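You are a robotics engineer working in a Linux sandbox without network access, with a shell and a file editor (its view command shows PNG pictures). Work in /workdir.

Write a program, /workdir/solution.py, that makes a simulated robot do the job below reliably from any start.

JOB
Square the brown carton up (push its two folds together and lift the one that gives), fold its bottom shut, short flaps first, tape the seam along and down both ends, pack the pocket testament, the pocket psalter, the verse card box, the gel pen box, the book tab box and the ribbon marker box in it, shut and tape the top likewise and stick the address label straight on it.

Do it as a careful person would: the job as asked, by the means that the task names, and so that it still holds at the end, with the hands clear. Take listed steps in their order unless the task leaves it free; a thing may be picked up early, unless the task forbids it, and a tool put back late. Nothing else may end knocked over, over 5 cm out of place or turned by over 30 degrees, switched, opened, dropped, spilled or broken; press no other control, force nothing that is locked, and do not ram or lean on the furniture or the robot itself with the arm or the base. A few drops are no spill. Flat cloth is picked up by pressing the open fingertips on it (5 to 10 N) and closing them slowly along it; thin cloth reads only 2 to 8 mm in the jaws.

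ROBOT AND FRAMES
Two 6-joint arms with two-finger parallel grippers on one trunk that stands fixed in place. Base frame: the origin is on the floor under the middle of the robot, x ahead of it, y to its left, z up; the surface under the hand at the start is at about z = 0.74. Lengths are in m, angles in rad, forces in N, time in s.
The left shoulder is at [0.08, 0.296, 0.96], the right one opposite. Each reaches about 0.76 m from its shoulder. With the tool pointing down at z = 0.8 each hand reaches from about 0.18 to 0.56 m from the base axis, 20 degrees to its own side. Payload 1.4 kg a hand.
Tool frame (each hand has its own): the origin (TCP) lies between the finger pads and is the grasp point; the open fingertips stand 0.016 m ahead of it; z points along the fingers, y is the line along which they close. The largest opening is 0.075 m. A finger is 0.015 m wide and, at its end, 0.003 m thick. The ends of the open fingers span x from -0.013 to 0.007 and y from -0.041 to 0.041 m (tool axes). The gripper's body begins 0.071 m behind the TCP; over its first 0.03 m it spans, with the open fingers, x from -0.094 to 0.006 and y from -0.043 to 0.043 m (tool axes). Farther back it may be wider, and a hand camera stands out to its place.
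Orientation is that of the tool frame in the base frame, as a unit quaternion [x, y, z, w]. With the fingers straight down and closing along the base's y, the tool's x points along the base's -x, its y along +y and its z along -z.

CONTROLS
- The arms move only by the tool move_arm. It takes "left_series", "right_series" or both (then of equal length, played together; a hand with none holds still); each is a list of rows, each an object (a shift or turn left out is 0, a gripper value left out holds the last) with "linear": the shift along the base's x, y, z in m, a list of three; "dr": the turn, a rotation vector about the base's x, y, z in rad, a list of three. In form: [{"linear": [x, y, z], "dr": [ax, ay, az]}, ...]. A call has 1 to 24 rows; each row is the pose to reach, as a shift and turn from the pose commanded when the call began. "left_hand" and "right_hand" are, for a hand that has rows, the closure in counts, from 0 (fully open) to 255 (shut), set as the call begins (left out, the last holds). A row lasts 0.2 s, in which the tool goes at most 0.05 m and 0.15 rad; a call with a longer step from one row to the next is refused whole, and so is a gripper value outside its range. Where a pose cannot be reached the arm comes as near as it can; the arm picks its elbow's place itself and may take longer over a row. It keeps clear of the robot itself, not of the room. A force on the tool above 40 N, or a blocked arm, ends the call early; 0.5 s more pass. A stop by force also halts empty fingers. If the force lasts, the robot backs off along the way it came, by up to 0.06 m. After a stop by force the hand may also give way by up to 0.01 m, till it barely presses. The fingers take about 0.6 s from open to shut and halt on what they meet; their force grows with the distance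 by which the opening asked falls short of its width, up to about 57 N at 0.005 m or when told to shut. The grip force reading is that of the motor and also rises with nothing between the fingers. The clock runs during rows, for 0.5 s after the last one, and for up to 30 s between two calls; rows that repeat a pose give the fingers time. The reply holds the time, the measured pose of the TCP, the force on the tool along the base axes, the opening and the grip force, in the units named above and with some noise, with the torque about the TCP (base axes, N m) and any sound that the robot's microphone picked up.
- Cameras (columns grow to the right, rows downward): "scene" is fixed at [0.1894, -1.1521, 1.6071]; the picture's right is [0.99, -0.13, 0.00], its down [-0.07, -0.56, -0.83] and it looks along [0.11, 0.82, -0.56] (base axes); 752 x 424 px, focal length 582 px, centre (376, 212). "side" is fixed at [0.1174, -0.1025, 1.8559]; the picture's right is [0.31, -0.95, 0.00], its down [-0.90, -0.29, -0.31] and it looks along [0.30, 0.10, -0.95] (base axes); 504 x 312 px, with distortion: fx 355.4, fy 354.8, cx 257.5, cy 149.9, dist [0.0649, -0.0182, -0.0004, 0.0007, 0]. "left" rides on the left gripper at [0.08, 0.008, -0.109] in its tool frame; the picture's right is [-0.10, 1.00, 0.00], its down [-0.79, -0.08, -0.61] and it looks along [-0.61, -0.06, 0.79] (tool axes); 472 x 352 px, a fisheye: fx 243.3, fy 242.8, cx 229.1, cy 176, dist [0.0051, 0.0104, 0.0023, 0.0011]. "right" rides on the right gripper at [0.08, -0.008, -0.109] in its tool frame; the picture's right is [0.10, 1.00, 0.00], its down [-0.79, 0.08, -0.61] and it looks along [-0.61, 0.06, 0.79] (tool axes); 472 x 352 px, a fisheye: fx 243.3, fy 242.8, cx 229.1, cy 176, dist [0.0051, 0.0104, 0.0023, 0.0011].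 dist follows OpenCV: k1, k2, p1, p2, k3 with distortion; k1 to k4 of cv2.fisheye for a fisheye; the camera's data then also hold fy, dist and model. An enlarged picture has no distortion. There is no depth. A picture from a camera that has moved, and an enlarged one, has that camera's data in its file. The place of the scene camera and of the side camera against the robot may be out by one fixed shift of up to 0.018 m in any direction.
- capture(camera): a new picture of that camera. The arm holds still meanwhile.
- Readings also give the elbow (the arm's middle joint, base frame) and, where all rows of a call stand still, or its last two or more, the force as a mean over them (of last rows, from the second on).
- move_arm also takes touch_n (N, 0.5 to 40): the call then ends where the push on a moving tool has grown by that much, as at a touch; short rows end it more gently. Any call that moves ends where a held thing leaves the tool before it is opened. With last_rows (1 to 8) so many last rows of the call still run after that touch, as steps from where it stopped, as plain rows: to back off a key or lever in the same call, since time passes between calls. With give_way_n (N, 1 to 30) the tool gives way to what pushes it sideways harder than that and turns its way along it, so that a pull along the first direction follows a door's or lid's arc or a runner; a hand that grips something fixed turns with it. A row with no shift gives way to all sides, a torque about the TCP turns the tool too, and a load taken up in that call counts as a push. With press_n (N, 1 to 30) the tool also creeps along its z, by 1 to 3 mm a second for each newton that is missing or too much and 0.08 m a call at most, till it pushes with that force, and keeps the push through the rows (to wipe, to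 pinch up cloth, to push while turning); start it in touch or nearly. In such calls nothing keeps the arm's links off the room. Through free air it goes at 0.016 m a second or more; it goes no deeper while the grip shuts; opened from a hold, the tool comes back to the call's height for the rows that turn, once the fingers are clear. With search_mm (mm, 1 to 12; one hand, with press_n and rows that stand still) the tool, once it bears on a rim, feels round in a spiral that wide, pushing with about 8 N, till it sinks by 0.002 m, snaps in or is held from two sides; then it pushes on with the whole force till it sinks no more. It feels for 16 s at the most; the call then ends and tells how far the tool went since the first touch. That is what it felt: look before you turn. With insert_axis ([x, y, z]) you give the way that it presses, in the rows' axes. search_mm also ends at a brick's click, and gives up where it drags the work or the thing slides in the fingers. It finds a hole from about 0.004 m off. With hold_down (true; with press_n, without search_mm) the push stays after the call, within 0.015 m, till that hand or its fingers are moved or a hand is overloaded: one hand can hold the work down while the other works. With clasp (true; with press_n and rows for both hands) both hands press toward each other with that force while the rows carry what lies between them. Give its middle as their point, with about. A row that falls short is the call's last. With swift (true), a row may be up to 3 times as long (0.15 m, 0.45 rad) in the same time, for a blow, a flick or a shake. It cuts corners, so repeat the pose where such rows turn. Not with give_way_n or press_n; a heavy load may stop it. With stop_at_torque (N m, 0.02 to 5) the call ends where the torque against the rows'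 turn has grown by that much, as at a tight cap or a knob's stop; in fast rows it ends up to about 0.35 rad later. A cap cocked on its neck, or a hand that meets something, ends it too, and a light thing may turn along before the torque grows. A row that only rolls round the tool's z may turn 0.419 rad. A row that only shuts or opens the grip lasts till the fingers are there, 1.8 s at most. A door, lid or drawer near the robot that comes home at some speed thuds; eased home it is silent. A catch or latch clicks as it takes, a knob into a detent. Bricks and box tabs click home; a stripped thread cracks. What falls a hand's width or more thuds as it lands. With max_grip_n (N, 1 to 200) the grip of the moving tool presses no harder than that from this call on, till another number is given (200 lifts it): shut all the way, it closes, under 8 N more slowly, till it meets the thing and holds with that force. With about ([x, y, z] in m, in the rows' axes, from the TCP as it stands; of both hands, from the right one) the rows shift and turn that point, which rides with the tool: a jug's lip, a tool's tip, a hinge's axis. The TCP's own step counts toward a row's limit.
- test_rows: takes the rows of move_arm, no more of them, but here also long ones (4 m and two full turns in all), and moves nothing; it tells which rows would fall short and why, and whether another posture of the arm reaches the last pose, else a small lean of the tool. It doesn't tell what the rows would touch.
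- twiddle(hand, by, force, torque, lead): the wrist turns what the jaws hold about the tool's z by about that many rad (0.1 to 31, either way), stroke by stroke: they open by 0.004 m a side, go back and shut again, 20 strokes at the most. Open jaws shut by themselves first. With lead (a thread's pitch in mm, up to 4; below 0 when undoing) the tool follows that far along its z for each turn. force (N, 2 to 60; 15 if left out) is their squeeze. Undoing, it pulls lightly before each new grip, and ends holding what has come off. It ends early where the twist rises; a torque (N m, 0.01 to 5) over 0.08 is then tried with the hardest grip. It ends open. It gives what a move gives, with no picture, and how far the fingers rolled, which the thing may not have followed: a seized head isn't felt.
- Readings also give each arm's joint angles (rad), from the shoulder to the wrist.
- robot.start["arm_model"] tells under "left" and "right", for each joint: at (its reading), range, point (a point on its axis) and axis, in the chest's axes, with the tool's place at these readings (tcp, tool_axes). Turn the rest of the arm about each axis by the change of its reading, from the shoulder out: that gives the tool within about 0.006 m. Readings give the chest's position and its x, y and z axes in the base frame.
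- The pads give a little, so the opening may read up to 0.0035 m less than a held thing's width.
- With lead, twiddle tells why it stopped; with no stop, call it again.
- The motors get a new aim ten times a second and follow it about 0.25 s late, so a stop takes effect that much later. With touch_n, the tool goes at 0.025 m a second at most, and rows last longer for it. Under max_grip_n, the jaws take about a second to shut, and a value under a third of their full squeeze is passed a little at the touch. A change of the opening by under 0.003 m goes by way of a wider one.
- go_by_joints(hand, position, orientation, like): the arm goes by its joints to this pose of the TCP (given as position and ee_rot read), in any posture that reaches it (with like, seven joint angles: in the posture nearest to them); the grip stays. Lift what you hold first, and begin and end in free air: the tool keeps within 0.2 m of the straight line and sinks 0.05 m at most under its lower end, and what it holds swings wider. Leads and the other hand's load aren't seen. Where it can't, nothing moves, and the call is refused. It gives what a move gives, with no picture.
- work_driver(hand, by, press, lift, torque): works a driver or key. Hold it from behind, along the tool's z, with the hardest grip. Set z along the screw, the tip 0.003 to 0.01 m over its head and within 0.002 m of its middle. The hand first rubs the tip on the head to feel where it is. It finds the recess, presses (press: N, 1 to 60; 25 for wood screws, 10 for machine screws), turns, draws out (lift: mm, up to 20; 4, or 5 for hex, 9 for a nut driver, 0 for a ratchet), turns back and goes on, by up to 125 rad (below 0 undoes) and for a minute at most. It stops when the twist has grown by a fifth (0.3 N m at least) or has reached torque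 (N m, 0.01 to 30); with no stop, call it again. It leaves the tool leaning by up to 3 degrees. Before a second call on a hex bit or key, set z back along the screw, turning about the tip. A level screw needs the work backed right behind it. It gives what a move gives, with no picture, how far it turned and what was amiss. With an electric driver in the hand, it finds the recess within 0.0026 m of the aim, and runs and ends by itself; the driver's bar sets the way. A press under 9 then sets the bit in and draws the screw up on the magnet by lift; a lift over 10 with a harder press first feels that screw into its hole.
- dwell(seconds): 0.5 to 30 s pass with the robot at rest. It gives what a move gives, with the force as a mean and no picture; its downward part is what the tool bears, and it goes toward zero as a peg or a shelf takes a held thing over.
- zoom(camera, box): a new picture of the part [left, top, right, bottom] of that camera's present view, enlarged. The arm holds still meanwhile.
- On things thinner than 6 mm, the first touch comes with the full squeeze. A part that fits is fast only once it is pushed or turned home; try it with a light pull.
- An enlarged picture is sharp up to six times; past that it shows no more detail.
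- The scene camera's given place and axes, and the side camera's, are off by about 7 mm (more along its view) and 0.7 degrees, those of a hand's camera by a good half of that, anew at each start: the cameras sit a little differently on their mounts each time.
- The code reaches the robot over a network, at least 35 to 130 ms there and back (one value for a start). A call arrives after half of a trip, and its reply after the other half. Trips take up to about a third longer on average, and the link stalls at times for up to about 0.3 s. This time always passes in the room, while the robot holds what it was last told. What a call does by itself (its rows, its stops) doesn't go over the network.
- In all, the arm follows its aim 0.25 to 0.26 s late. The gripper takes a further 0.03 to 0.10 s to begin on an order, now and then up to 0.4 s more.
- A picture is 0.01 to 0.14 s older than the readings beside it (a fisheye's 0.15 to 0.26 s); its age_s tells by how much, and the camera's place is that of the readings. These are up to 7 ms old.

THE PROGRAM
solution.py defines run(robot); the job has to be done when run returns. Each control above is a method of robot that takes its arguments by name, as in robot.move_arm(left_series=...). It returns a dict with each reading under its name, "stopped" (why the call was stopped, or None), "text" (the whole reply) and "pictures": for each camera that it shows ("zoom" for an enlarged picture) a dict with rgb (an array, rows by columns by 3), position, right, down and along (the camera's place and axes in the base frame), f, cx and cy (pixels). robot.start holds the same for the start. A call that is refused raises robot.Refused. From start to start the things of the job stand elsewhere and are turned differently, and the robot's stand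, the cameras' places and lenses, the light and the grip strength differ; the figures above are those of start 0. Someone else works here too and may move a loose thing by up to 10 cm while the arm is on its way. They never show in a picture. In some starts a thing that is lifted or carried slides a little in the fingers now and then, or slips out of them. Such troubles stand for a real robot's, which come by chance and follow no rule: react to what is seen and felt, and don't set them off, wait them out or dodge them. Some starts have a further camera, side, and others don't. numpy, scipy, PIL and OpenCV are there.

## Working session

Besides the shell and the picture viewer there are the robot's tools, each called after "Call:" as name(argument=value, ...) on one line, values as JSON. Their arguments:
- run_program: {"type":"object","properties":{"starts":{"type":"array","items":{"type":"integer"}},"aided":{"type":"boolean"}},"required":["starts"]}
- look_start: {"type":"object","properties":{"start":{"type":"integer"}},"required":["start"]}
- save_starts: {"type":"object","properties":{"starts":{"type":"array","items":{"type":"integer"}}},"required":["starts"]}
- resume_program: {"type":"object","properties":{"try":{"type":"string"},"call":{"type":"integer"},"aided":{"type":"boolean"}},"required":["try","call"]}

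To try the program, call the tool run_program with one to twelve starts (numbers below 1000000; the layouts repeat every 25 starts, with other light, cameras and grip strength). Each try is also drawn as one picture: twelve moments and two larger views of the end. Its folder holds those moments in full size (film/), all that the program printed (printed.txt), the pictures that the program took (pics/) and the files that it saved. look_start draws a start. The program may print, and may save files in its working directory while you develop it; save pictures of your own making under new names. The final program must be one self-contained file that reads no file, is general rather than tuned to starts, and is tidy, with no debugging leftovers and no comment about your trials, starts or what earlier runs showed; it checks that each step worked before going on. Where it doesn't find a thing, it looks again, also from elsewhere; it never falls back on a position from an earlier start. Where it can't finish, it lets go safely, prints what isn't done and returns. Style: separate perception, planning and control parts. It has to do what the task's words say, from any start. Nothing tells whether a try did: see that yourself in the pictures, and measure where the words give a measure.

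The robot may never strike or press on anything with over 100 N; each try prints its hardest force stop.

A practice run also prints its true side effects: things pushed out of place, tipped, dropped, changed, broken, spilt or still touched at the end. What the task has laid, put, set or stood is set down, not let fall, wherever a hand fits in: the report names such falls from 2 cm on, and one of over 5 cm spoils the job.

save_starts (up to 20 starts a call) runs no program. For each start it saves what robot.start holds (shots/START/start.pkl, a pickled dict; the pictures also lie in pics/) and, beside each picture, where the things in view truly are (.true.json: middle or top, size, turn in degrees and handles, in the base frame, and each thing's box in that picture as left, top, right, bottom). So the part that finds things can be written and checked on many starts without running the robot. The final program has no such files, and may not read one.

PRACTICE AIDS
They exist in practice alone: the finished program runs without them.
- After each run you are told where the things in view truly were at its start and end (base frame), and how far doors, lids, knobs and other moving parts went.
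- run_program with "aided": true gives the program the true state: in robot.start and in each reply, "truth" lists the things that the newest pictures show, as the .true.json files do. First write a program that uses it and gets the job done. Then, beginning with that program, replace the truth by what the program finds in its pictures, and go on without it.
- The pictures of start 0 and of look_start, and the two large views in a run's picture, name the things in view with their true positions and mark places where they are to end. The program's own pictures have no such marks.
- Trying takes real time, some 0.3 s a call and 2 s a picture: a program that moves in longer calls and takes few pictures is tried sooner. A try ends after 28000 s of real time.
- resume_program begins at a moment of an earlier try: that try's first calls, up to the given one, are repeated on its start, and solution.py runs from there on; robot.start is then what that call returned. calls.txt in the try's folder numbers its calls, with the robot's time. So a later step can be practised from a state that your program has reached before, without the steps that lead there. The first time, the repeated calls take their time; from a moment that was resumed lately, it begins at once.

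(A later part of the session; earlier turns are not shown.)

Call:
run_program(starts=[538,544,545,546,547,548,549,550,551,552,553,554])

```text
start 538: the program ran to its end; ended at 1890 s after 856 calls; force stops 0; side effects: none; picture: runs/109_start538/film.png
truly, at the start (base frame, m): brown carton middle [0.395, 0.111, 0.742], turned -94.0 degrees; pocket testament middle [0.243, 0.28, 0.752], turned 162.0 degrees; brown carton inside top [0.351, 0.114, 0.818], turned -94.0 degrees; pocket psalter middle [0.279, 0.417, 0.749], turned -129.0 degrees; verse card box middle [0.39, 0.291, 0.752], turned 17.0 degrees; gel pen box middle [0.496, 0.354, 0.751], turned 11.0 degrees; book tab box middle [0.392, 0.405, 0.75], turned 89.0 degrees; ribbon marker box middle [0.623, 0.419, 0.75], turned 168.0 degrees; address label middle [0.324, -0.387, 0.815], turned -92.0 degrees; brown carton back bottom flap middle [0.298, -0.033, 0.751], turned to 0.0 degrees (shut 90.0, open 0.0); brown carton right bottom flap middle [0.299, -0.068, 0.744], turned to -0.0 degrees (shut 90.0, open 0.0); brown carton front bottom flap middle [0.307, 0.117, 0.742], turned to 0.0 degrees (shut 90.0, open 0.0); brown carton back wall middle [0.386, -0.038, 0.751], turned to 178.0 degrees (shut 90.0, open 0.0); brown carton left bottom flap middle [0.313, 0.151, 0.748], turned to 0.0 degrees (shut 90.0, open 0.0); brown carton right wall middle [0.384, -0.074, 0.744], turned to 2.0 degrees (shut 90.0, open 0.0); brown carton left wall middle [0.398, 0.146, 0.748], turned to 2.0 degrees (shut 90.0, open 0.0)
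truly, at the end (base frame, m): brown carton middle [0.473, 0.067, 0.792], turned -80.0 degrees; pocket testament middle [0.371, -0.007, 0.759], turned 14.0 degrees; brown carton inside top [0.397, 0.054, 0.748], turned -80.0 degrees; pocket psalter middle [0.372, -0.008, 0.78], turned -173.0 degrees; verse card box middle [0.372, -0.009, 0.801], turned 9.0 degrees; gel pen box middle [0.435, 0.022, 0.758], turned 12.0 degrees; book tab box middle [0.44, -0.007, 0.799], turned 10.0 degrees; ribbon marker box middle [0.44, 0.004, 0.779], turned 10.0 degrees; address label middle [0.324, -0.387, 0.815], turned -92.0 degrees; brown carton right top flap middle [0.409, -0.021, 0.839], turned to 89.9 degrees (shut 90.0, open 0.0); brown carton left top flap middle [0.386, 0.125, 0.839], turned to 90.6 degrees (shut 90.0, open 0.0); brown carton back top flap middle [0.36, 0.043, 0.843], turned to 90.2 degrees (shut 90.0, open 0.0); brown carton right wall middle [0.417, -0.058, 0.792], turned to 88.3 degrees (shut 90.0, open 0.0); brown carton left wall middle [0.378, 0.162, 0.792], turned to 88.3 degrees (shut 90.0, open 0.0); brown carton back wall middle [0.322, 0.037, 0.792], turned to 91.7 degrees (shut 90.0, open 0.0); brown carton front top flap middle [0.435, 0.06, 0.843], turned to 90.2 degrees (shut 90.0, open 0.0)
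truly, parts that move: brown carton back bottom flap turns from 90 (shut) to 0 (open) degrees: 0 at the start, 0 to 90.5 on the way, 90 at the end; brown carton right bottom flap turns from 90 (shut) to 0 (open) degrees: -0 at the start, -0 to 153.5 on the way, 89.7 at the end; brown carton front bottom flap turns from 90 (shut) to 0 (open) degrees: 0 at the start, 0 to 90.6 on the way, 90.1 at the end; brown carton back wall turns from 90 (shut) to 0 (open) degrees: 178 at the start, 45 to 178 on the way, 91.7 at the end; brown carton left bottom flap turns from 90 (shut) to 0 (open) degrees: 0 at the start, 0 to 153.6 on the way, 89.7 at the end; brown carton right wall turns from 90 (shut) to 0 (open) degrees: 2 at the start, 2 to 135.1 on the way, 88.3 at the end; brown carton left wall turns from 90 (shut) to 0 (open) degrees: 2 at the start, 2 to 135.1 on the way, 88.3 at the end; brown carton left top flap turns from 90 (shut) to 0 (open) degrees: 0 at the start, 0 to 153 on the way, 90.6 at the end
lay the label on: right hand out of reach, approached as far as the arm can: row 4 (row 4: the arm would meet the robot's body; short by 0.006 m and 0.0 rad)
lay the label on: the label has stayed on its feeder
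lay the label on: right hand out of reach, approached as far as the arm can: row 4 (row 4: the arm would meet the robot's body; short by 0.009 m and 0.0 rad)
lay the label on: the label has stayed on its feeder
lay the label on: right hand out of reach, approached as far as the arm can: row 4 (row 4: the arm would meet the robot's body; short by 0.01 m and 0.0 rad)
lay the label on: the label has stayed on its feeder
lay the label on: right hand out of reach, approached as far as the arm can: row 4 (row 4: the arm would meet the robot's body; short by 0.01 m and 0.0 rad)
lay the label on: the label has stayed on its feeder
lay the label on: right hand out of reach, approached as far as the arm can: row 4 (row 4: the arm would meet the robot's body; short by 0.01 m and 0.0 rad)
Not done: lay the label on; press the label on
Not packed: nothing

start 544: the program ran to its end; ended at 1637 s after 729 calls; force stops 0; side effects: none; picture: runs/109_start544/film.png
truly, at the start (base frame, m): brown carton middle [0.435, 0.059, 0.742], turned -77.0 degrees; pocket testament middle [0.356, 0.24, 0.752], turned 100.0 degrees; brown carton inside top [0.392, 0.048, 0.818], turned -77.0 degrees; pocket psalter middle [0.333, 0.333, 0.749], turned -100.0 degrees; verse card box middle [0.489, 0.28, 0.752], turned -94.0 degrees; gel pen box middle [0.583, 0.328, 0.751], turned 171.0 degrees; book tab box middle [0.461, 0.359, 0.75], turned -78.0 degrees; ribbon marker box middle [0.722, 0.296, 0.75], turned 50.0 degrees; address label middle [0.403, -0.443, 0.815], turned -83.0 degrees; brown carton front bottom flap middle [0.349, 0.038, 0.742], turned to 0.0 degrees (shut 90.0, open 0.0); brown carton left bottom flap middle [0.344, 0.073, 0.748],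 turned to 0.0 degrees (shut 90.0, open 0.0); brown carton back bottom flap middle [0.383, -0.108, 0.751], turned to 0.0 degrees (shut 90.0, open 0.0); brown carton right bottom flap middle [0.395, -0.141, 0.744], turned to -0.0 degrees (shut 90.0, open 0.0); brown carton left wall middle [0.427, 0.093, 0.748], turned to 2.0 degrees (shut 90.0, open 0.0); brown carton back wall middle [0.47, -0.087, 0.751], turned to 178.0 degrees (shut 90.0, open 0.0); brown carton left top flap middle [0.51, 0.112, 0.748], turned to 0.0 degrees (shut 90.0, open 0.0)
truly, at the end (base frame, m): brown carton middle [0.516, -0.019, 0.792], turned -91.0 degrees; pocket testament middle [0.406, -0.079, 0.759], turned -1.0 degrees; brown carton inside top [0.44, -0.017, 0.748], turned -91.0 degrees; pocket psalter middle [0.406, -0.074, 0.78], turned 179.0 degrees; verse card box middle [0.407, -0.076, 0.801], turned 179.0 degrees; gel pen box middle [0.469, -0.057, 0.758], turned 1.0 degrees; book tab box middle [0.474, -0.079, 0.799], turned 179.0 degrees; ribbon marker box middle [0.471, -0.072, 0.779], turned 0.0 degrees; address label middle [0.397, -0.019, 0.845], turned -1.0 degrees; brown carton right top flap middle [0.437, -0.094, 0.839], turned to 90.0 degrees (shut 90.0, open 0.0); brown carton back top flap middle [0.401, -0.022, 0.843], turned to 90.3 degrees (shut 90.0, open 0.0); brown carton left top flap middle [0.442, 0.054, 0.839], turned to 90.0 degrees (shut 90.0, open 0.0); brown carton right wall middle [0.437, -0.132, 0.792], turned to 87.6 degrees (shut 90.0, open 0.0); brown carton back wall middle [0.363, -0.022, 0.792], turned to 92.4 degrees (shut 90.0, open 0.0); brown carton left wall middle [0.442, 0.092, 0.792], turned to 87.6 degrees (shut 90.0, open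 0.0); brown carton front top flap middle [0.478, -0.018, 0.843], turned to 90.1 degrees (shut 90.0, open 0.0)
truly, parts that move: brown carton front bottom flap turns from 90 (shut) to 0 (open) degrees: 0 at the start, 0 to 90.3 on the way, 90 at the end; brown carton left bottom flap turns from 90 (shut) to 0 (open) degrees: 0 at the start, 0 to 152.2 on the way, 89.7 at the end; brown carton back bottom flap turns from 90 (shut) to 0 (open) degrees: 0 at the start, 0 to 90.4 on the way, 90 at the end; brown carton right bottom flap turns from 90 (shut) to 0 (open) degrees: -0 at the start, -0 to 152.5 on the way, 89.7 at the end; brown carton left wall turns from 90 (shut) to 0 (open) degrees: 2 at the start, 2 to 109.4 on the way, 87.6 at the end; brown carton back wall turns from 90 (shut) to 0 (open) degrees: 178 at the start, 45 to 178 on the way, 92.4 at the end; brown carton left top flap turns from 90 (shut) to 0 (open) degrees: 0 at the start, 0 to 149.8 on the way, 90 at the end; brown carton front top flap turns from 90 (shut) to 0 (open) degrees: 0 at the start, -4.7 to 90.4 on the way, 90.1 at the end
square the carton: the fold has not given
The carton is packed, taped and labelled.

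start 545: the program ran to its end; ended at 1566 s after 713 calls; force stops 0; side effects: none; picture: runs/109_start545/film.png
truly, at the start (base frame, m): brown carton middle [0.391, -0.035, 0.742], turned -83.0 degrees; pocket testament middle [0.367, 0.148, 0.752], turned -90.0 degrees; brown carton inside top [0.347, -0.041, 0.818], turned -83.0 degrees; pocket psalter middle [0.338, 0.266, 0.749], turned 145.0 degrees; verse card box middle [0.467, 0.167, 0.752], turned -20.0 degrees; gel pen box middle [0.569, 0.195, 0.751], turned 179.0 degrees; book tab box middle [0.446, 0.273, 0.75], turned -112.0 degrees; ribbon marker box middle [0.688, 0.202, 0.75], turned -148.0 degrees; address label middle [0.415, -0.531, 0.815], turned -98.0 degrees; brown carton left bottom flap middle [0.302, -0.011, 0.748], turned to 0.0 degrees (shut 90.0, open 0.0); brown carton front bottom flap middle [0.303, -0.046, 0.742], turned to 0.0 degrees (shut 90.0, open 0.0); brown carton left wall middle [0.387, 0.0, 0.748], turned to 2.0 degrees (shut 90.0, open 0.0); brown carton back bottom flap middle [0.322, -0.195, 0.751], turned to 0.0 degrees (shut 90.0, open 0.0); brown carton back wall middle [0.41, -0.184, 0.751], turned to 178.0 degrees (shut 90.0, open 0.0); brown carton left top flap middle [0.471, 0.01, 0.748], turned to 0.0 degrees (shut 90.0, open 0.0); brown carton right wall middle [0.414, -0.219, 0.744], turned to 2.0 degrees (shut 90.0, open 0.0)
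truly, at the end (base frame, m): brown carton middle [0.486, -0.026, 0.792], turned -93.0 degrees; pocket testament middle [0.375, -0.079, 0.759], turned 179.0 degrees; brown carton inside top [0.409, -0.022, 0.748], turned -93.0 degrees; pocket psalter middle [0.374, -0.08, 0.78], turned -2.0 degrees; verse card box middle [0.374, -0.077, 0.801], turned -2.0 degrees; gel pen box middle [0.44, -0.056, 0.758], turned 178.0 degrees; book tab box middle [0.439, -0.084, 0.799], turned 178.0 degrees; ribbon marker box middle [0.44, -0.075, 0.779], turned 178.0 degrees; address label middle [0.368, -0.019, 0.845], turned -3.0 degrees; brown carton right top flap middle [0.404, -0.099, 0.839], turned to 90.0 degrees (shut 90.0, open 0.0); brown carton back top flap middle [0.37, -0.027, 0.843], turned to 90.3 degrees (shut 90.0, open 0.0); brown carton left top flap middle [0.414, 0.048, 0.839], turned to 90.0 degrees (shut 90.0, open 0.0); brown carton right wall middle [0.404, -0.137, 0.792], turned to 87.5 degrees (shut 90.0, open 0.0); brown carton back wall middle [0.332, -0.025, 0.792], turned to 92.5 degrees (shut 90.0, open 0.0); brown carton left wall middle [0.414, 0.086, 0.792], turned to 87.5 degrees (shut 90.0, open 0.0); brown carton front top flap middle [0.447, -0.024, 0.843], turned to 90.2 degrees (shut 90.0, open 0.0)
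truly, parts that move: brown carton left bottom flap turns from 90 (shut) to 0 (open) degrees: 0 at the start, 0 to 151.8 on the way, 89.7 at the end; brown carton front bottom flap turns from 90 (shut) to 0 (open) degrees: 0 at the start, 0 to 90.4 on the way, 90 at the end; brown carton left wall turns from 90 (shut) to 0 (open) degrees: 2 at the start, 2 to 114.8 on the way, 87.5 at the end; brown carton back bottom flap turns from 90 (shut) to 0 (open) degrees: 0 at the start, 0 to 90.4 on the way, 90 at the end; brown carton back wall turns from 90 (shut) to 0 (open) degrees: 178 at the start, 45 to 178 on the way, 92.5 at the end; brown carton left top flap turns from 90 (shut) to 0 (open) degrees: 0 at the start, 0 to 151.5 on the way, 90 at the end; brown carton right wall turns from 90 (shut) to 0 (open) degrees: 2 at the start, 2 to 135.1 on the way, 87.5 at the end; brown carton back top flap turns from 90 (shut) to 0 (open) degrees: 0 at the start, 0 to 90.8 on the way, 90.3 at the end
pack the goods: stopped in row 1 (left hand): the held thing left the tool; the commanded pose is now the measured one
The carton is packed, taped and labelled.

start 546: the program ran to its end; ended at 1697 s after 767 calls; force stops 0; side effects: none; picture: runs/109_start546/film.png
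truly, at the start (base frame, m): brown carton middle [0.411, 0.115, 0.742], turned -85.0 degrees; pocket testament middle [0.314, 0.303, 0.752], turned 158.0 degrees; brown carton inside top [0.367, 0.111, 0.818], turned -85.0 degrees; pocket psalter middle [0.39, 0.449, 0.749], turned -87.0 degrees; verse card box middle [0.472, 0.309, 0.752], turned 123.0 degrees; gel pen box middle [0.522, 0.478, 0.751], turned 89.0 degrees; book tab box middle [0.597, 0.345, 0.75], turned 31.0 degrees; ribbon marker box middle [0.725, 0.257, 0.75], turned -114.0 degrees; address label middle [0.394, -0.394, 0.815], turned -93.0 degrees; brown carton back bottom flap middle [0.335, -0.042, 0.751], turned to 0.0 degrees (shut 90.0, open 0.0); brown carton front bottom flap middle [0.323, 0.107, 0.742], turned to 0.0 degrees (shut 90.0, open 0.0); brown carton back wall middle [0.424, -0.035, 0.751], turned to 178.0 degrees (shut 90.0, open 0.0); brown carton left bottom flap middle [0.324, 0.143, 0.748], turned to 0.0 degrees (shut 90.0, open 0.0); brown carton left wall middle [0.408, 0.15, 0.748], turned to 2.0 degrees (shut 90.0, open 0.0); brown carton back top flap middle [0.512, -0.027, 0.751], turned to 0.0 degrees (shut 90.0, open 0.0); brown carton left top flap middle [0.493, 0.157, 0.748], turned to 0.0 degrees (shut 90.0, open 0.0)
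truly, at the end (base frame, m): brown carton middle [0.507, 0.045, 0.792], turned -87.0 degrees; pocket testament middle [0.4, -0.024, 0.759], turned 7.0 degrees; brown carton inside top [0.43, 0.041, 0.748], turned -87.0 degrees; pocket psalter middle [0.398, -0.026, 0.78], turned -175.0 degrees; verse card box middle [0.403, -0.024, 0.801], turned 4.0 degrees; gel pen box middle [0.466, 0.007, 0.758], turned 3.0 degrees; book tab box middle [0.466, -0.03, 0.799], turned 3.0 degrees; ribbon marker box middle [0.467, -0.014, 0.779], turned -177.0 degrees; address label middle [0.39, 0.038, 0.845], turned 3.0 degrees; brown carton right top flap middle [0.432, -0.036, 0.839], turned to 90.0 degrees (shut 90.0, open 0.0); brown carton back top flap middle [0.392, 0.033, 0.843], turned to 90.3 degrees (shut 90.0, open 0.0); brown carton left top flap middle [0.428, 0.112, 0.839], turned to 90.0 degrees (shut 90.0, open 0.0); brown carton right wall middle [0.435, -0.074, 0.792], turned to 87.5 degrees (shut 90.0, open 0.0); brown carton back wall middle [0.354, 0.031, 0.792], turned to 92.5 degrees (shut 90.0, open 0.0); brown carton front top flap middle [0.469, 0.043, 0.843], turned to 90.1 degrees (shut 90.0, open 0.0); brown carton left wall middle [0.425, 0.15, 0.792], turned to 87.5 degrees (shut 90.0, open 0.0)
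truly, parts that move: brown carton back bottom flap turns from 90 (shut) to 0 (open) degrees: 0 at the start, 0 to 90.4 on the way, 90 at the end; brown carton front bottom flap turns from 90 (shut) to 0 (open) degrees: 0 at the start, 0 to 90.4 on the way, 90 at the end; brown carton back wall turns from 90 (shut) to 0 (open) degrees: 178 at the start, 45 to 178 on the way, 92.5 at the end; brown carton left bottom flap turns from 90 (shut) to 0 (open) degrees: 0 at the start, 0 to 150.6 on the way, 89.7 at the end; brown carton left wall turns from 90 (shut) to 0 (open) degrees: 2 at the start, 2 to 117.9 on the way, 87.5 at the end; brown carton back top flap turns from 90 (shut) to 0 (open) degrees: 0 at the start, 0 to 90.8 on the way, 90.3 at the end; brown carton left top flap turns from 90 (shut) to 0 (open) degrees: 0 at the start, 0 to 152.1 on the way, 90 at the end; brown carton front top flap turns from 90 (shut) to 0 (open) degrees: 0 at the start, -1.6 to 90.4 on the way, 90.1 at the end
tape the top: no tape is seen on: left end
The carton is packed, taped and labelled.

start 547: the program ran to its end; ended at 1696 s after 795 calls; force stops 2, the hardest at 40 N; side effects: none; picture: runs/109_start547/film.png
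truly, at the start (base frame, m): brown carton middle [0.498, -0.058, 0.742], turned -90.0 degrees; pocket testament middle [0.441, 0.155, 0.752], turned 123.0 degrees; brown carton inside top [0.453, -0.057, 0.818], turned -90.0 degrees; pocket psalter middle [0.432, 0.267, 0.749], turned -135.0 degrees; verse card box middle [0.568, 0.145, 0.752], turned -108.0 degrees; gel pen box middle [0.666, 0.083, 0.751], turned -176.0 degrees; book tab box middle [0.577, 0.238, 0.75], turned -137.0 degrees; ribbon marker box middle [0.739, 0.265, 0.75], turned -100.0 degrees; address label middle [0.494, -0.53, 0.815], turned -101.0 degrees; brown carton front bottom flap middle [0.409, -0.057, 0.742], turned to 0.0 degrees (shut 90.0, open 0.0); brown carton left bottom flap middle [0.413, -0.022, 0.748], turned to 0.0 degrees (shut 90.0, open 0.0); brown carton back bottom flap middle [0.407, -0.207, 0.751], turned to 0.0 degrees (shut 90.0, open 0.0); brown carton left wall middle [0.498, -0.023, 0.748], turned to 2.0 degrees (shut 90.0, open 0.0); brown carton back wall middle [0.496, -0.208, 0.751], turned to 178.0 degrees (shut 90.0, open 0.0); brown carton left top flap middle [0.583, -0.023, 0.748], turned to 0.0 degrees (shut 90.0, open 0.0); brown carton front top flap middle [0.586, -0.058, 0.742], turned to 0.0 degrees (shut 90.0, open 0.0)
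truly, at the end (base frame, m): brown carton middle [0.525, -0.086, 0.792], turned -90.0 degrees; pocket testament middle [0.417, -0.143, 0.759], turned 0.0 degrees; brown carton inside top [0.448, -0.086, 0.748], turned -90.0 degrees; pocket psalter middle [0.417, -0.14, 0.78], turned 179.0 degrees; verse card box middle [0.412, -0.14, 0.801], turned -179.0 degrees; gel pen box middle [0.484, -0.119, 0.798], turned -12.0 degrees; book tab box middle [0.479, -0.135, 0.777], turned 167.0 degrees; ribbon marker box middle [0.48, -0.137, 0.757], turned 166.0 degrees; address label middle [0.407, -0.086, 0.845], turned -2.0 degrees; brown carton right top flap middle [0.448, -0.159, 0.839], turned to 90.0 degrees (shut 90.0, open 0.0); brown carton left top flap middle [0.449, -0.012, 0.839], turned to 90.0 degrees (shut 90.0, open 0.0); brown carton back top flap middle [0.41, -0.085, 0.843], turned to 90.3 degrees (shut 90.0, open 0.0); brown carton right wall middle [0.447, -0.197, 0.792], turned to 89.9 degrees (shut 90.0, open 0.0); brown carton left wall middle [0.449, 0.026, 0.792], turned to 89.9 degrees (shut 90.0, open 0.0); brown carton back wall middle [0.371, -0.085, 0.792], turned to 90.1 degrees (shut 90.0, open 0.0); brown carton front top flap middle [0.487, -0.086, 0.843], turned to 90.1 degrees (shut 90.0, open 0.0)
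truly, parts that move: brown carton front bottom flap turns from 90 (shut) to 0 (open) degrees: 0 at the start, 0 to 90.7 on the way, 90 at the end; brown carton left bottom flap turns from 90 (shut) to 0 (open) degrees: 0 at the start, 0 to 153.7 on the way, 89.7 at the end; brown carton back bottom flap turns from 90 (shut) to 0 (open) degrees: 0 at the start, 0 to 90.8 on the way, 90 at the end; brown carton left wall turns from 90 (shut) to 0 (open) degrees: 2 at the start, 2 to 108.9 on the way, 89.9 at the end; brown carton back wall turns from 90 (shut) to 0 (open) degrees: 178 at the start, 45 to 178 on the way, 90.1 at the end; brown carton left top flap turns from 90 (shut) to 0 (open) degrees: 0 at the start, 0 to 150.8 on the way, 90 at the end; brown carton front top flap turns from 90 (shut) to 0 (open) degrees: 0 at the start, -2.5 to 90.4 on the way, 90.1 at the end; brown carton back top flap turns from 90 (shut) to 0 (open) degrees: 0 at the start, 0 to 90.6 on the way, 90.3 at the end
pack the goods: stopped in row 8 (left hand): the force on the tool passed its limit at 40 N (the readings are from after the stop); the commanded pose is now the measured one
pack the goods: the gel pen box is no longer where it was
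pack the goods: stopped in row 7 (left hand): the force on the tool passed its limit at 40 N (the readings are from after the stop); the commanded pose is now the measured one
pack the goods: the fingers feel 22 mm, not 44 mm
The carton is packed, taped and labelled.

start 548: the program ran to its end; ended at 1577 s after 709 calls; force stops 0; side effects: none; picture: runs/109_start548/film.png
truly, at the start (base frame, m): brown carton middle [0.387, -0.08, 0.742], turned -90.0 degrees; pocket testament middle [0.264, 0.099, 0.752], turned -75.0 degrees; brown carton inside top [0.342, -0.08, 0.818], turned -90.0 degrees; pocket psalter middle [0.284, 0.227, 0.749], turned -29.0 degrees; verse card box middle [0.403, 0.105, 0.752], turned 20.0 degrees; gel pen box middle [0.519, 0.145, 0.751], turned 179.0 degrees; book tab box middle [0.408, 0.26, 0.75], turned 53.0 degrees; ribbon marker box middle [0.622, 0.113, 0.75], turned 75.0 degrees; address label middle [0.335, -0.575, 0.815], turned -90.0 degrees; brown carton front bottom flap middle [0.298, -0.08, 0.742], turned to 0.0 degrees (shut 90.0, open 0.0); brown carton left bottom flap middle [0.302, -0.045, 0.748], turned to 0.0 degrees (shut 90.0, open 0.0); brown carton left wall middle [0.387, -0.045, 0.748], turned to 2.0 degrees (shut 90.0, open 0.0); brown carton back bottom flap middle [0.298, -0.23, 0.751], turned to 0.0 degrees (shut 90.0, open 0.0); brown carton back wall middle [0.387, -0.23, 0.751], turned to 178.0 degrees (shut 90.0, open 0.0); brown carton left top flap middle [0.472, -0.045, 0.748], turned to 0.0 degrees (shut 90.0, open 0.0); brown carton front top flap middle [0.476, -0.08, 0.742], turned to 0.0 degrees (shut 90.0, open 0.0)
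truly, at the end (base frame, m): brown carton middle [0.51, -0.096, 0.792], turned -92.0 degrees; pocket testament middle [0.399, -0.152, 0.801], turned 179.0 degrees; brown carton inside top [0.433, -0.094, 0.748], turned -92.0 degrees; pocket psalter middle [0.403, -0.154, 0.756], turned 180.0 degrees; verse card box middle [0.404, -0.15, 0.777], turned -2.0 degrees; gel pen box middle [0.468, -0.134, 0.758], turned 180.0 degrees; book tab box middle [0.466, -0.156, 0.799], turned -1.0 degrees; ribbon marker box middle [0.469, -0.149, 0.779], turned -1.0 degrees; address label middle [0.394, -0.094, 0.845], turned -1.0 degrees; brown carton right top flap middle [0.43, -0.17, 0.839], turned to 90.0 degrees (shut 90.0, open 0.0); brown carton left top flap middle [0.436, -0.023, 0.839], turned to 90.0 degrees (shut 90.0, open 0.0); brown carton back top flap middle [0.394, -0.097, 0.843], turned to 90.3 degrees (shut 90.0, open 0.0); brown carton right wall middle [0.43, -0.208, 0.792], turned to 88.5 degrees (shut 90.0, open 0.0); brown carton left wall middle [0.436, 0.016, 0.792], turned to 88.5 degrees (shut 90.0, open 0.0); brown carton back wall middle [0.356, -0.096, 0.792], turned to 91.5 degrees (shut 90.0, open 0.0); brown carton front top flap middle [0.472, -0.095, 0.843], turned to 90.2 degrees (shut 90.0, open 0.0)
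truly, parts that move: brown carton front bottom flap turns from 90 (shut) to 0 (open) degrees: 0 at the start, 0 to 90.4 on the way, 90 at the end; brown carton left bottom flap turns from 90 (shut) to 0 (open) degrees: 0 at the start, 0 to 150.9 on the way, 89.7 at the end; brown carton left wall turns from 90 (shut) to 0 (open) degrees: 2 at the start, 2 to 135.1 on the way, 88.5 at the end; brown carton back bottom flap turns from 90 (shut) to 0 (open) degrees: 0 at the start, 0 to 90.4 on the way, 90 at the end; brown carton back wall turns from 90 (shut) to 0 (open) degrees: 178 at the start, 45 to 178 on the way, 91.5 at the end; brown carton left top flap turns from 90 (shut) to 0 (open) degrees: 0 at the start, 0 to 149.1 on the way, 90 at the end; brown carton front top flap turns from 90 (shut) to 0 (open) degrees: 0 at the start, -3 to 90.4 on the way, 90.2 at the end; brown carton back top flap turns from 90 (shut) to 0 (open) degrees: 0 at the start, -0.5 to 91.1 on the way, 90.3 at the end
The carton is packed, taped and labelled.

start 549: the program ran to its end; ended at 2124 s after 1130 calls; force stops 0; side effects: none; picture: runs/109_start549/film.png
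truly, at the start (base frame, m): brown carton middle [0.352, 0.022, 0.742], turned -91.0 degrees; pocket testament middle [0.24, 0.23, 0.752], turned -2.0 degrees; brown carton inside top [0.307, 0.023, 0.818], turned -91.0 degrees; pocket psalter middle [0.219, 0.343, 0.749], turned 179.0 degrees; verse card box middle [0.372, 0.2, 0.752], turned -91.0 degrees; gel pen box middle [0.478, 0.24, 0.751], turned 179.0 degrees; book tab box middle [0.412, 0.3, 0.75], turned 11.0 degrees; ribbon marker box middle [0.607, 0.318, 0.75], turned 78.0 degrees; address label middle [0.305, -0.494, 0.815], turned -93.0 degrees; brown carton front bottom flap middle [0.263, 0.024, 0.742], turned to 0.0 degrees (shut 90.0, open 0.0); brown carton left bottom flap middle [0.267, 0.059, 0.748], turned to 0.0 degrees (shut 90.0, open 0.0); brown carton back bottom flap middle [0.259, -0.126, 0.751], turned to 0.0 degrees (shut 90.0, open 0.0); brown carton left wall middle [0.352, 0.057, 0.748], turned to 2.0 degrees (shut 90.0, open 0.0); brown carton back wall middle [0.348, -0.128, 0.751], turned to 178.0 degrees (shut 90.0, open 0.0); brown carton front top flap middle [0.44, 0.02, 0.742], turned to 0.0 degrees (shut 90.0, open 0.0); brown carton left top flap middle [0.437, 0.055, 0.748], turned to 0.0 degrees (shut 90.0, open 0.0)
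truly, at the end (base frame, m): brown carton middle [0.483, -0.051, 0.792], turned -81.0 degrees; pocket testament middle [0.386, -0.125, 0.759], turned 8.0 degrees; brown carton inside top [0.407, -0.063, 0.748], turned -81.0 degrees; pocket psalter middle [0.385, -0.125, 0.78], turned 9.0 degrees; verse card box middle [0.386, -0.126, 0.801], turned -171.0 degrees; gel pen box middle [0.502, 0.126, 0.762], turned 101.0 degrees; book tab box middle [0.449, -0.116, 0.777], turned 9.0 degrees; ribbon marker box middle [0.454, -0.109, 0.757], turned 11.0 degrees; address label middle [0.305, -0.494, 0.815], turned -93.0 degrees; brown carton left top flap middle [0.39, 0.048, 0.877], turned to -0.2 degrees (shut 90.0, open 0.0); brown carton back top flap middle [0.332, -0.075, 0.881], turned to 1.2 degrees (shut 90.0, open 0.0); brown carton right top flap middle [0.425, -0.174, 0.877], turned to -1.2 degrees (shut 90.0, open 0.0); brown carton left wall middle [0.39, 0.047, 0.792], turned to 89.9 degrees (shut 90.0, open 0.0); brown carton back wall middle [0.331, -0.075, 0.792], turned to 90.1 degrees (shut 90.0, open 0.0); brown carton right wall middle [0.424, -0.174, 0.792], turned to 89.9 degrees (shut 90.0, open 0.0); brown carton front top flap middle [0.484, -0.051, 0.881], turned to -1.4 degrees (shut 90.0, open 0.0)
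truly, parts that move: brown carton front bottom flap turns from 90 (shut) to 0 (open) degrees: 0 at the start, 0 to 90.7 on the way, 90.3 at the end; brown carton left bottom flap turns from 90 (shut) to 0 (open) degrees: 0 at the start, 0 to 153.1 on the way, 90 at the end; brown carton back bottom flap turns from 90 (shut) to 0 (open) degrees: 0 at the start, 0 to 90.7 on the way, 90.2 at the end; brown carton left wall turns from 90 (shut) to 0 (open) degrees: 2 at the start, 2 to 110.3 on the way, 89.9 at the end; brown carton back wall turns from 90 (shut) to 0 (open) degrees: 178 at the start, 45 to 178 on the way, 90.1 at the end; brown carton front top flap turns from 90 (shut) to 0 (open) degrees: 0 at the start, -1.8 to 0 on the way, -1.4 at the end; brown carton left top flap turns from 90 (shut) to 0 (open) degrees: 0 at the start, -0.2 to 2.9 on the way, -0.2 at the end; brown carton back top flap turns from 90 (shut) to 0 (open) degrees: 0 at the start, 0 to 1.3 on the way, 1.2 at the end
pack the goods: stopped in row 9 (left hand): the held thing left the tool; the commanded pose is now the measured one
pack the goods: the fingers feel 21 mm, not 44 mm
pack the goods: there is no room for the hands
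pack the goods: there is no room for the hands
pack the goods: there is no room for the hands
pack the goods: there is no room for the hands
pack the goods: there is no room for the hands
pack the goods: there is no room for the hands
pack the goods: there is no room for the hands
pack the goods: there is no room for the hands
pack the goods: there is no room for the hands
Not done: pack the goods; fold the top; tape the top; put the tape gun back; lay the label on; press the label on
Not packed: gel pen box

start 550: the program ran to its end; ended at 1603 s after 722 calls; force stops 0; side effects: none; picture: runs/109_start550/film.png
truly, at the start (base frame, m): brown carton middle [0.335, 0.068, 0.742], turned -89.0 degrees; pocket testament middle [0.429, 0.295, 0.752], turned -42.0 degrees; brown carton inside top [0.291, 0.067, 0.818], turned -89.0 degrees; pocket psalter middle [0.28, 0.268, 0.749], turned -76.0 degrees; verse card box middle [0.634, 0.263, 0.752], turned 147.0 degrees; gel pen box middle [0.544, 0.258, 0.751], turned 179.0 degrees; book tab box middle [0.257, 0.363, 0.75], turned -42.0 degrees; ribbon marker box middle [0.612, 0.388, 0.75], turned -90.0 degrees; address label middle [0.327, -0.439, 0.815], turned -94.0 degrees; brown carton back bottom flap middle [0.249, -0.083, 0.751], turned to 0.0 degrees (shut 90.0, open 0.0); brown carton back wall middle [0.338, -0.082, 0.751], turned to 178.0 degrees (shut 90.0, open 0.0); brown carton front bottom flap middle [0.247, 0.067, 0.742], turned to 0.0 degrees (shut 90.0, open 0.0); brown carton right bottom flap middle [0.254, -0.118, 0.744], turned to -0.0 degrees (shut 90.0, open 0.0); brown carton left bottom flap middle [0.25, 0.102, 0.748], turned to 0.0 degrees (shut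 90.0, open 0.0); brown carton right wall middle [0.339, -0.117, 0.744], turned to 2.0 degrees (shut 90.0, open 0.0); brown carton left wall middle [0.335, 0.103, 0.748], turned to 2.0 degrees (shut 90.0, open 0.0)
truly, at the end (base frame, m): brown carton middle [0.463, -0.017, 0.792], turned -91.0 degrees; pocket testament middle [0.354, -0.077, 0.759], turned 180.0 degrees; brown carton inside top [0.386, -0.016, 0.748], turned -91.0 degrees; pocket psalter middle [0.355, -0.079, 0.78], turned 178.0 degrees; verse card box middle [0.353, -0.081, 0.801], turned -1.0 degrees; gel pen box middle [0.418, -0.055, 0.758], turned -180.0 degrees; book tab box middle [0.418, -0.081, 0.799], turned 180.0 degrees; ribbon marker box middle [0.42, -0.073, 0.779], turned 180.0 degrees; address label middle [0.424, -0.049, 0.845], turned -1.0 degrees; brown carton right top flap middle [0.383, -0.093, 0.839], turned to 89.8 degrees (shut 90.0, open 0.0); brown carton left top flap middle [0.389, 0.055, 0.839], turned to 90.1 degrees (shut 90.0, open 0.0); brown carton back top flap middle [0.347, -0.021, 0.843], turned to 89.9 degrees (shut 90.0, open 0.0); brown carton right wall middle [0.384, -0.131, 0.792], turned to 87.6 degrees (shut 90.0, open 0.0); brown carton left wall middle [0.388, 0.093, 0.792], turned to 87.6 degrees (shut 90.0, open 0.0); brown carton back wall middle [0.309, -0.021, 0.792], turned to 92.4 degrees (shut 90.0, open 0.0); brown carton front top flap middle [0.424, -0.017, 0.843], turned to 90.1 degrees (shut 90.0, open 0.0)
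truly, parts that move: brown carton back bottom flap turns from 90 (shut) to 0 (open) degrees: 0 at the start, 0 to 90.4 on the way, 90 at the end; brown carton back wall turns from 90 (shut) to 0 (open) degrees: 178 at the start, 45 to 178 on the way, 92.4 at the end; brown carton front bottom flap turns from 90 (shut) to 0 (open) degrees: 0 at the start, 0 to 90.4 on the way, 90 at the end; brown carton right bottom flap turns from 90 (shut) to 0 (open) degrees: -0 at the start, -0 to 151.3 on the way, 89.7 at the end; brown carton left bottom flap turns from 90 (shut) to 0 (open) degrees: 0 at the start, 0 to 153.3 on the way, 89.7 at the end; brown carton right wall turns from 90 (shut) to 0 (open) degrees: 2 at the start, 2 to 135.1 on the way, 87.6 at the end; brown carton left wall turns from 90 (shut) to 0 (open) degrees: 2 at the start, 2 to 110.8 on the way, 87.6 at the end; brown carton left top flap turns from 90 (shut) to 0 (open) degrees: 0 at the start, 0 to 152.2 on the way, 90.1 at the end
The carton is packed, taped and labelled.

start 551: the program ran to its end; ended at 1527 s after 701 calls; force stops 0; side effects: none; picture: runs/109_start551/film.png
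truly, at the start (base frame, m): brown carton middle [0.411, 0.121, 0.742], turned -100.0 degrees; pocket testament middle [0.297, 0.305, 0.752], turned -87.0 degrees; brown carton inside top [0.367, 0.129, 0.818], turned -100.0 degrees; pocket psalter middle [0.307, 0.424, 0.749], turned 6.0 degrees; verse card box middle [0.419, 0.305, 0.752], turned -92.0 degrees; gel pen box middle [0.519, 0.345, 0.751], turned 179.0 degrees; book tab box middle [0.392, 0.42, 0.75], turned 166.0 degrees; ribbon marker box middle [0.605, 0.354, 0.75], turned 163.0 degrees; address label middle [0.335, -0.375, 0.815], turned -90.0 degrees; brown carton back bottom flap middle [0.297, -0.011, 0.751], turned to 0.0 degrees (shut 90.0, open 0.0); brown carton right bottom flap middle [0.295, -0.046, 0.744], turned to -0.0 degrees (shut 90.0, open 0.0); brown carton back wall middle [0.385, -0.027, 0.751], turned to 178.0 degrees (shut 90.0, open 0.0); brown carton front bottom flap middle [0.324, 0.136, 0.742], turned to 0.0 degrees (shut 90.0, open 0.0); brown carton right wall middle [0.379, -0.062, 0.744], turned to 2.0 degrees (shut 90.0, open 0.0); brown carton left bottom flap middle [0.334, 0.17, 0.748], turned to 0.0 degrees (shut 90.0, open 0.0); brown carton left wall middle [0.417, 0.155, 0.748], turned to 2.0 degrees (shut 90.0, open 0.0)
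truly, at the end (base frame, m): brown carton middle [0.516, 0.03, 0.792], turned -84.0 degrees; pocket testament middle [0.415, -0.04, 0.801], turned -174.0 degrees; brown carton inside top [0.439, 0.022, 0.748], turned -84.0 degrees; pocket psalter middle [0.415, -0.041, 0.756], turned -174.0 degrees; verse card box middle [0.415, -0.04, 0.777], turned -174.0 degrees; gel pen box middle [0.474, -0.007, 0.758], turned -175.0 degrees; book tab box middle [0.481, -0.042, 0.799], turned 6.0 degrees; ribbon marker box middle [0.479, -0.031, 0.779], turned 7.0 degrees; address label middle [0.399, 0.017, 0.845], turned 6.0 degrees; brown carton right top flap middle [0.446, -0.054, 0.839], turned to 90.0 degrees (shut 90.0, open 0.0); brown carton left top flap middle [0.433, 0.093, 0.839], turned to 90.6 degrees (shut 90.0, open 0.0); brown carton back top flap middle [0.401, 0.013, 0.843], turned to 90.3 degrees (shut 90.0, open 0.0); brown carton right wall middle [0.451, -0.092, 0.792], turned to 87.9 degrees (shut 90.0, open 0.0); brown carton back wall middle [0.363, 0.009, 0.792], turned to 92.1 degrees (shut 90.0, open 0.0); brown carton left wall middle [0.428, 0.131, 0.792], turned to 87.9 degrees (shut 90.0, open 0.0); brown carton front top flap middle [0.478, 0.026, 0.843], turned to 90.1 degrees (shut 90.0, open 0.0)
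truly, parts that move: brown carton back bottom flap turns from 90 (shut) to 0 (open) degrees: 0 at the start, 0 to 90.4 on the way, 90 at the end; brown carton right bottom flap turns from 90 (shut) to 0 (open) degrees: -0 at the start, -0 to 154.8 on the way, 89.7 at the end; brown carton back wall turns from 90 (shut) to 0 (open) degrees: 178 at the start, 45 to 178 on the way, 92.1 at the end; brown carton front bottom flap turns from 90 (shut) to 0 (open) degrees: 0 at the start, 0 to 90.5 on the way, 90 at the end; brown carton right wall turns from 90 (shut) to 0 (open) degrees: 2 at the start, 2 to 135.1 on the way, 87.9 at the end; brown carton left bottom flap turns from 90 (shut) to 0 (open) degrees: 0 at the start, 0 to 156.6 on the way, 89.7 at the end; brown carton left wall turns from 90 (shut) to 0 (open) degrees: 2 at the start, 2 to 135.1 on the way, 87.9 at the end; brown carton right top flap turns from 90 (shut) to 0 (open) degrees: -0 at the start, -1.4 to 109.3 on the way, 90 at the end
The carton is packed, taped and labelled.

start 552: the program ran to its end; ended at 1523 s after 698 calls; force stops 0; side effects: none; picture: runs/109_start552/film.png
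truly, at the start (base frame, m): brown carton middle [0.424, 0.054, 0.742], turned -81.0 degrees; pocket testament middle [0.356, 0.241, 0.752], turned -110.0 degrees; brown carton inside top [0.38, 0.047, 0.818], turned -81.0 degrees; pocket psalter middle [0.368, 0.376, 0.749], turned -19.0 degrees; verse card box middle [0.54, 0.312, 0.752], turned -97.0 degrees; gel pen box middle [0.662, 0.327, 0.751], turned -8.0 degrees; book tab box middle [0.481, 0.404, 0.75], turned 71.0 degrees; ribbon marker box middle [0.476, 0.24, 0.75], turned -83.0 degrees; address label middle [0.394, -0.435, 0.815], turned -97.0 degrees; brown carton back bottom flap middle [0.36, -0.108, 0.751], turned to 0.0 degrees (shut 90.0, open 0.0); brown carton front bottom flap middle [0.336, 0.04, 0.742], turned to 0.0 degrees (shut 90.0, open 0.0); brown carton left bottom flap middle [0.335, 0.076, 0.748], turned to 0.0 degrees (shut 90.0, open 0.0); brown carton right bottom flap middle [0.369, -0.142, 0.744], turned to -0.0 degrees (shut 90.0, open 0.0); brown carton left wall middle [0.418, 0.089, 0.748], turned to 2.0 degrees (shut 90.0, open 0.0); brown carton back wall middle [0.447, -0.094, 0.751], turned to 178.0 degrees (shut 90.0, open 0.0); brown carton right wall middle [0.453, -0.129, 0.744], turned to 2.0 degrees (shut 90.0, open 0.0)
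truly, at the end (base frame, m): brown carton middle [0.502, -0.033, 0.792], turned -92.0 degrees; pocket testament middle [0.393, -0.087, 0.759], turned 178.0 degrees; brown carton inside top [0.425, -0.029, 0.748], turned -92.0 degrees; pocket psalter middle [0.392, -0.091, 0.78], turned 178.0 degrees; verse card box middle [0.392, -0.087, 0.801], turned 177.0 degrees; gel pen box middle [0.458, -0.068, 0.798], turned 179.0 degrees; book tab box middle [0.457, -0.091, 0.777], turned -2.0 degrees; ribbon marker box middle [0.459, -0.085, 0.757], turned 178.0 degrees; address label middle [0.385, -0.027, 0.845], turned -3.0 degrees; brown carton right top flap middle [0.421, -0.105, 0.839], turned to 90.0 degrees (shut 90.0, open 0.0); brown carton left top flap middle [0.429, 0.042, 0.839], turned to 90.0 degrees (shut 90.0, open 0.0); brown carton back top flap middle [0.387, -0.032, 0.843], turned to 90.3 degrees (shut 90.0, open 0.0); brown carton right wall middle [0.42, -0.143, 0.792], turned to 88.4 degrees (shut 90.0, open 0.0); brown carton back wall middle [0.348, -0.03, 0.792], turned to 91.6 degrees (shut 90.0, open 0.0); brown carton left wall middle [0.43, 0.08, 0.792], turned to 88.4 degrees (shut 90.0, open 0.0); brown carton front top flap middle [0.464, -0.031, 0.843], turned to 90.2 degrees (shut 90.0, open 0.0)
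truly, parts that move: brown carton back bottom flap turns from 90 (shut) to 0 (open) degrees: 0 at the start, 0 to 90.4 on the way, 90 at the end; brown carton front bottom flap turns from 90 (shut) to 0 (open) degrees: 0 at the start, 0 to 90.4 on the way, 90.1 at the end; brown carton left bottom flap turns from 90 (shut) to 0 (open) degrees: 0 at the start, 0 to 152.9 on the way, 89.7 at the end; brown carton right bottom flap turns from 90 (shut) to 0 (open) degrees: -0 at the start, -0 to 153.1 on the way, 89.7 at the end; brown carton left wall turns from 90 (shut) to 0 (open) degrees: 2 at the start, 2 to 106.3 on the way, 88.4 at the end; brown carton back wall turns from 90 (shut) to 0 (open) degrees: 178 at the start, 45 to 178 on the way, 91.6 at the end; brown carton right wall turns from 90 (shut) to 0 (open) degrees: 2 at the start, 2 to 135.1 on the way, 88.4 at the end; brown carton left top flap turns from 90 (shut) to 0 (open) degrees: 0 at the start, 0 to 151.6 on the way, 90 at the end
The carton is packed, taped and labelled.

start 553: the program ran to its end; ended at 1962 s after 883 calls; force stops 4, the hardest at 52 N; side effects: none; picture: runs/109_start553/film.png
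truly, at the start (base frame, m): brown carton middle [0.32, -0.058, 0.742], turned -87.0 degrees; pocket testament middle [0.248, 0.171, 0.752], turned 7.0 degrees; brown carton inside top [0.276, -0.06, 0.818], turned -87.0 degrees; pocket psalter middle [0.243, 0.303, 0.749], turned -29.0 degrees; verse card box middle [0.373, 0.131, 0.752], turned -111.0 degrees; gel pen box middle [0.478, 0.249, 0.751], turned -177.0 degrees; book tab box middle [0.366, 0.241, 0.75], turned 45.0 degrees; ribbon marker box middle [0.595, 0.188, 0.75], turned 12.0 degrees; address label middle [0.255, -0.53, 0.815], turned -88.0 degrees; brown carton left wall middle [0.318, -0.023, 0.748], turned to 2.0 degrees (shut 90.0, open 0.0); brown carton back wall middle [0.329, -0.207, 0.751], turned to 178.0 degrees (shut 90.0, open 0.0); brown carton front bottom flap middle [0.232, -0.063, 0.742], turned to 0.0 degrees (shut 90.0, open 0.0); brown carton front top flap middle [0.409, -0.052, 0.742], turned to 0.0 degrees (shut 90.0, open 0.0); brown carton left bottom flap middle [0.233, -0.028, 0.748], turned to 0.0 degrees (shut 90.0, open 0.0); brown carton left top flap middle [0.403, -0.018, 0.748], turned to 0.0 degrees (shut 90.0, open 0.0); brown carton back bottom flap middle [0.24, -0.212, 0.751], turned to 0.0 degrees (shut 90.0, open 0.0)
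truly, at the end (base frame, m): brown carton middle [0.444, -0.051, 0.792], turned -95.0 degrees; pocket testament middle [0.33, -0.099, 0.759], turned -5.0 degrees; brown carton inside top [0.368, -0.044, 0.748], turned -95.0 degrees; pocket psalter middle [0.33, -0.106, 0.78], turned 175.0 degrees; verse card box middle [0.327, -0.099, 0.801], turned 176.0 degrees; gel pen box middle [0.403, -0.046, 0.784], turned 174.0 degrees; book tab box middle [0.394, -0.116, 0.777], turned -6.0 degrees; ribbon marker box middle [0.397, -0.098, 0.757], turned -5.0 degrees; address label middle [0.405, -0.043, 0.845], turned -5.0 degrees; brown carton right top flap middle [0.359, -0.12, 0.839], turned to 89.9 degrees (shut 90.0, open 0.0); brown carton left top flap middle [0.376, 0.026, 0.839], turned to 89.9 degrees (shut 90.0, open 0.0); brown carton back top flap middle [0.329, -0.047, 0.843], turned to 90.1 degrees (shut 90.0, open 0.0); brown carton right wall middle [0.357, -0.158, 0.792], turned to 87.5 degrees (shut 90.0, open 0.0); brown carton left wall middle [0.377, 0.064, 0.792], turned to 87.5 degrees (shut 90.0, open 0.0); brown carton back wall middle [0.291, -0.043, 0.792], turned to 92.5 degrees (shut 90.0, open 0.0); brown carton front top flap middle [0.406, -0.047, 0.843], turned to 90.2 degrees (shut 90.0, open 0.0)
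truly, parts that move: brown carton left wall turns from 90 (shut) to 0 (open) degrees: 2 at the start, 2 to 109.9 on the way, 87.5 at the end; brown carton back wall turns from 90 (shut) to 0 (open) degrees: 178 at the start, 45 to 178 on the way, 92.5 at the end; brown carton front bottom flap turns from 90 (shut) to 0 (open) degrees: 0 at the start, -1.2 to 90.4 on the way, 90 at the end; brown carton front top flap turns from 90 (shut) to 0 (open) degrees: 0 at the start, -2.1 to 90.4 on the way, 90.2 at the end; brown carton left bottom flap turns from 90 (shut) to 0 (open) degrees: 0 at the start, 0 to 150 on the way, 89.7 at the end; brown carton left top flap turns from 90 (shut) to 0 (open) degrees: 0 at the start, 0 to 149.5 on the way, 89.9 at the end; brown carton back bottom flap turns from 90 (shut) to 0 (open) degrees: 0 at the start, -1.4 to 90.4 on the way, 90 at the end; brown carton back top flap turns from 90 (shut) to 0 (open) degrees: 0 at the start, 0 to 90.8 on the way, 90.1 at the end
tape the bottom: stopped in row 10 (right hand): the held thing left the tool; the commanded pose is now the measured one
tape the bottom: stopped in row 8 (right hand): the force on the tool passed its limit at 42 N (the readings are from after the stop); the commanded pose is now the measured one
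tape the bottom: stopped in row 8 (right hand): the force on the tool passed its limit at 43 N (the readings are from after the stop); the commanded pose is now the measured one
tape the bottom: stopped in row 7 (right hand): the force on the tool passed its limit at 42 N (the readings are from after the stop); the commanded pose is now the measured one
tape the bottom: stopped in row 7 (right hand): the force on the tool passed its limit at 52 N (the readings are from after the stop); the commanded pose is now the measured one
pack the goods: stopped in row 1 (left hand): the held thing left the tool; the commanded pose is now the measured one
pack the goods: stopped in row 1 (left hand): the held thing left the tool; the commanded pose is now the measured one
pack the goods: the gel pen box is no longer where it was
The carton is packed, taped and labelled.

start 554: the program ran to its end; ended at 1602 s after 718 calls; force stops 0; side effects: none; picture: runs/109_start554/film.png
truly, at the start (base frame, m): brown carton middle [0.387, 0.07, 0.742], turned -90.0 degrees; pocket testament middle [0.297, 0.255, 0.752], turned -87.0 degrees; brown carton inside top [0.342, 0.07, 0.818], turned -90.0 degrees; pocket psalter middle [0.25, 0.361, 0.749], turned -111.0 degrees; verse card box middle [0.409, 0.355, 0.752], turned -36.0 degrees; gel pen box middle [0.519, 0.295, 0.751], turned 179.0 degrees; book tab box middle [0.69, 0.284, 0.75], turned 89.0 degrees; ribbon marker box middle [0.592, 0.285, 0.75], turned -178.0 degrees; address label middle [0.335, -0.425, 0.815], turned -90.0 degrees; brown carton back bottom flap middle [0.298, -0.08, 0.751], turned to 0.0 degrees (shut 90.0, open 0.0); brown carton back wall middle [0.387, -0.08,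 0.751], turned to 178.0 degrees (shut 90.0, open 0.0); brown carton front bottom flap middle [0.298, 0.07, 0.742], turned to 0.0 degrees (shut 90.0, open 0.0); brown carton left bottom flap middle [0.302, 0.105, 0.748], turned to 0.0 degrees (shut 90.0, open 0.0); brown carton left wall middle [0.387, 0.105, 0.748], turned to 2.0 degrees (shut 90.0, open 0.0); brown carton back top flap middle [0.476, -0.08, 0.751], turned to 0.0 degrees (shut 90.0, open 0.0); brown carton front top flap middle [0.476, 0.07, 0.742], turned to 0.0 degrees (shut 90.0, open 0.0)
truly, at the end (base frame, m): brown carton middle [0.493, 0.01, 0.792], turned -92.0 degrees; pocket testament middle [0.383, -0.047, 0.759], turned 179.0 degrees; brown carton inside top [0.416, 0.013, 0.748], turned -92.0 degrees; pocket psalter middle [0.385, -0.049, 0.78], turned 179.0 degrees; verse card box middle [0.383, -0.048, 0.801], turned 178.0 degrees; gel pen box middle [0.449, -0.016, 0.758], turned -2.0 degrees; book tab box middle [0.446, -0.063, 0.799], turned -1.0 degrees; ribbon marker box middle [0.448, -0.047, 0.779], turned 179.0 degrees; address label middle [0.376, 0.008, 0.845], turned -2.0 degrees; brown carton right top flap middle [0.412, -0.064, 0.839], turned to 90.0 degrees (shut 90.0, open 0.0); brown carton back top flap middle [0.377, 0.008, 0.843], turned to 90.3 degrees (shut 90.0, open 0.0); brown carton left top flap middle [0.42, 0.084, 0.839], turned to 90.8 degrees (shut 90.0, open 0.0); brown carton right wall middle [0.412, -0.102, 0.792], turned to 87.5 degrees (shut 90.0, open 0.0); brown carton back wall middle [0.339, 0.01, 0.792], turned to 92.5 degrees (shut 90.0, open 0.0); brown carton front top flap middle [0.455, 0.012, 0.843], turned to 90.1 degrees (shut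 90.0, open 0.0); brown carton left wall middle [0.42, 0.122, 0.792], turned to 87.5 degrees (shut 90.0, open 0.0)
truly, parts that move: brown carton back bottom flap turns from 90 (shut) to 0 (open) degrees: 0 at the start, 0 to 90.4 on the way, 90 at the end; brown carton back wall turns from 90 (shut) to 0 (open) degrees: 178 at the start, 45 to 178 on the way, 92.5 at the end; brown carton front bottom flap turns from 90 (shut) to 0 (open) degrees: 0 at the start, 0 to 90.4 on the way, 90 at the end; brown carton left bottom flap turns from 90 (shut) to 0 (open) degrees: 0 at the start, 0 to 150.5 on the way, 89.7 at the end; brown carton left wall turns from 90 (shut) to 0 (open) degrees: 2 at the start, 2 to 112.2 on the way, 87.5 at the end; brown carton back top flap turns from 90 (shut) to 0 (open) degrees: 0 at the start, 0 to 90.8 on the way, 90.3 at the end; brown carton front top flap turns from 90 (shut) to 0 (open) degrees: 0 at the start, -2.8 to 90.3 on the way, 90.1 at the end; brown carton left top flap turns from 90 (shut) to 0 (open) degrees: 0 at the start, 0 to 153.4 on the way, 90.8 at the end
pack the goods: the gel pen box is no longer where it was
The carton is packed, taped and labelled.
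```

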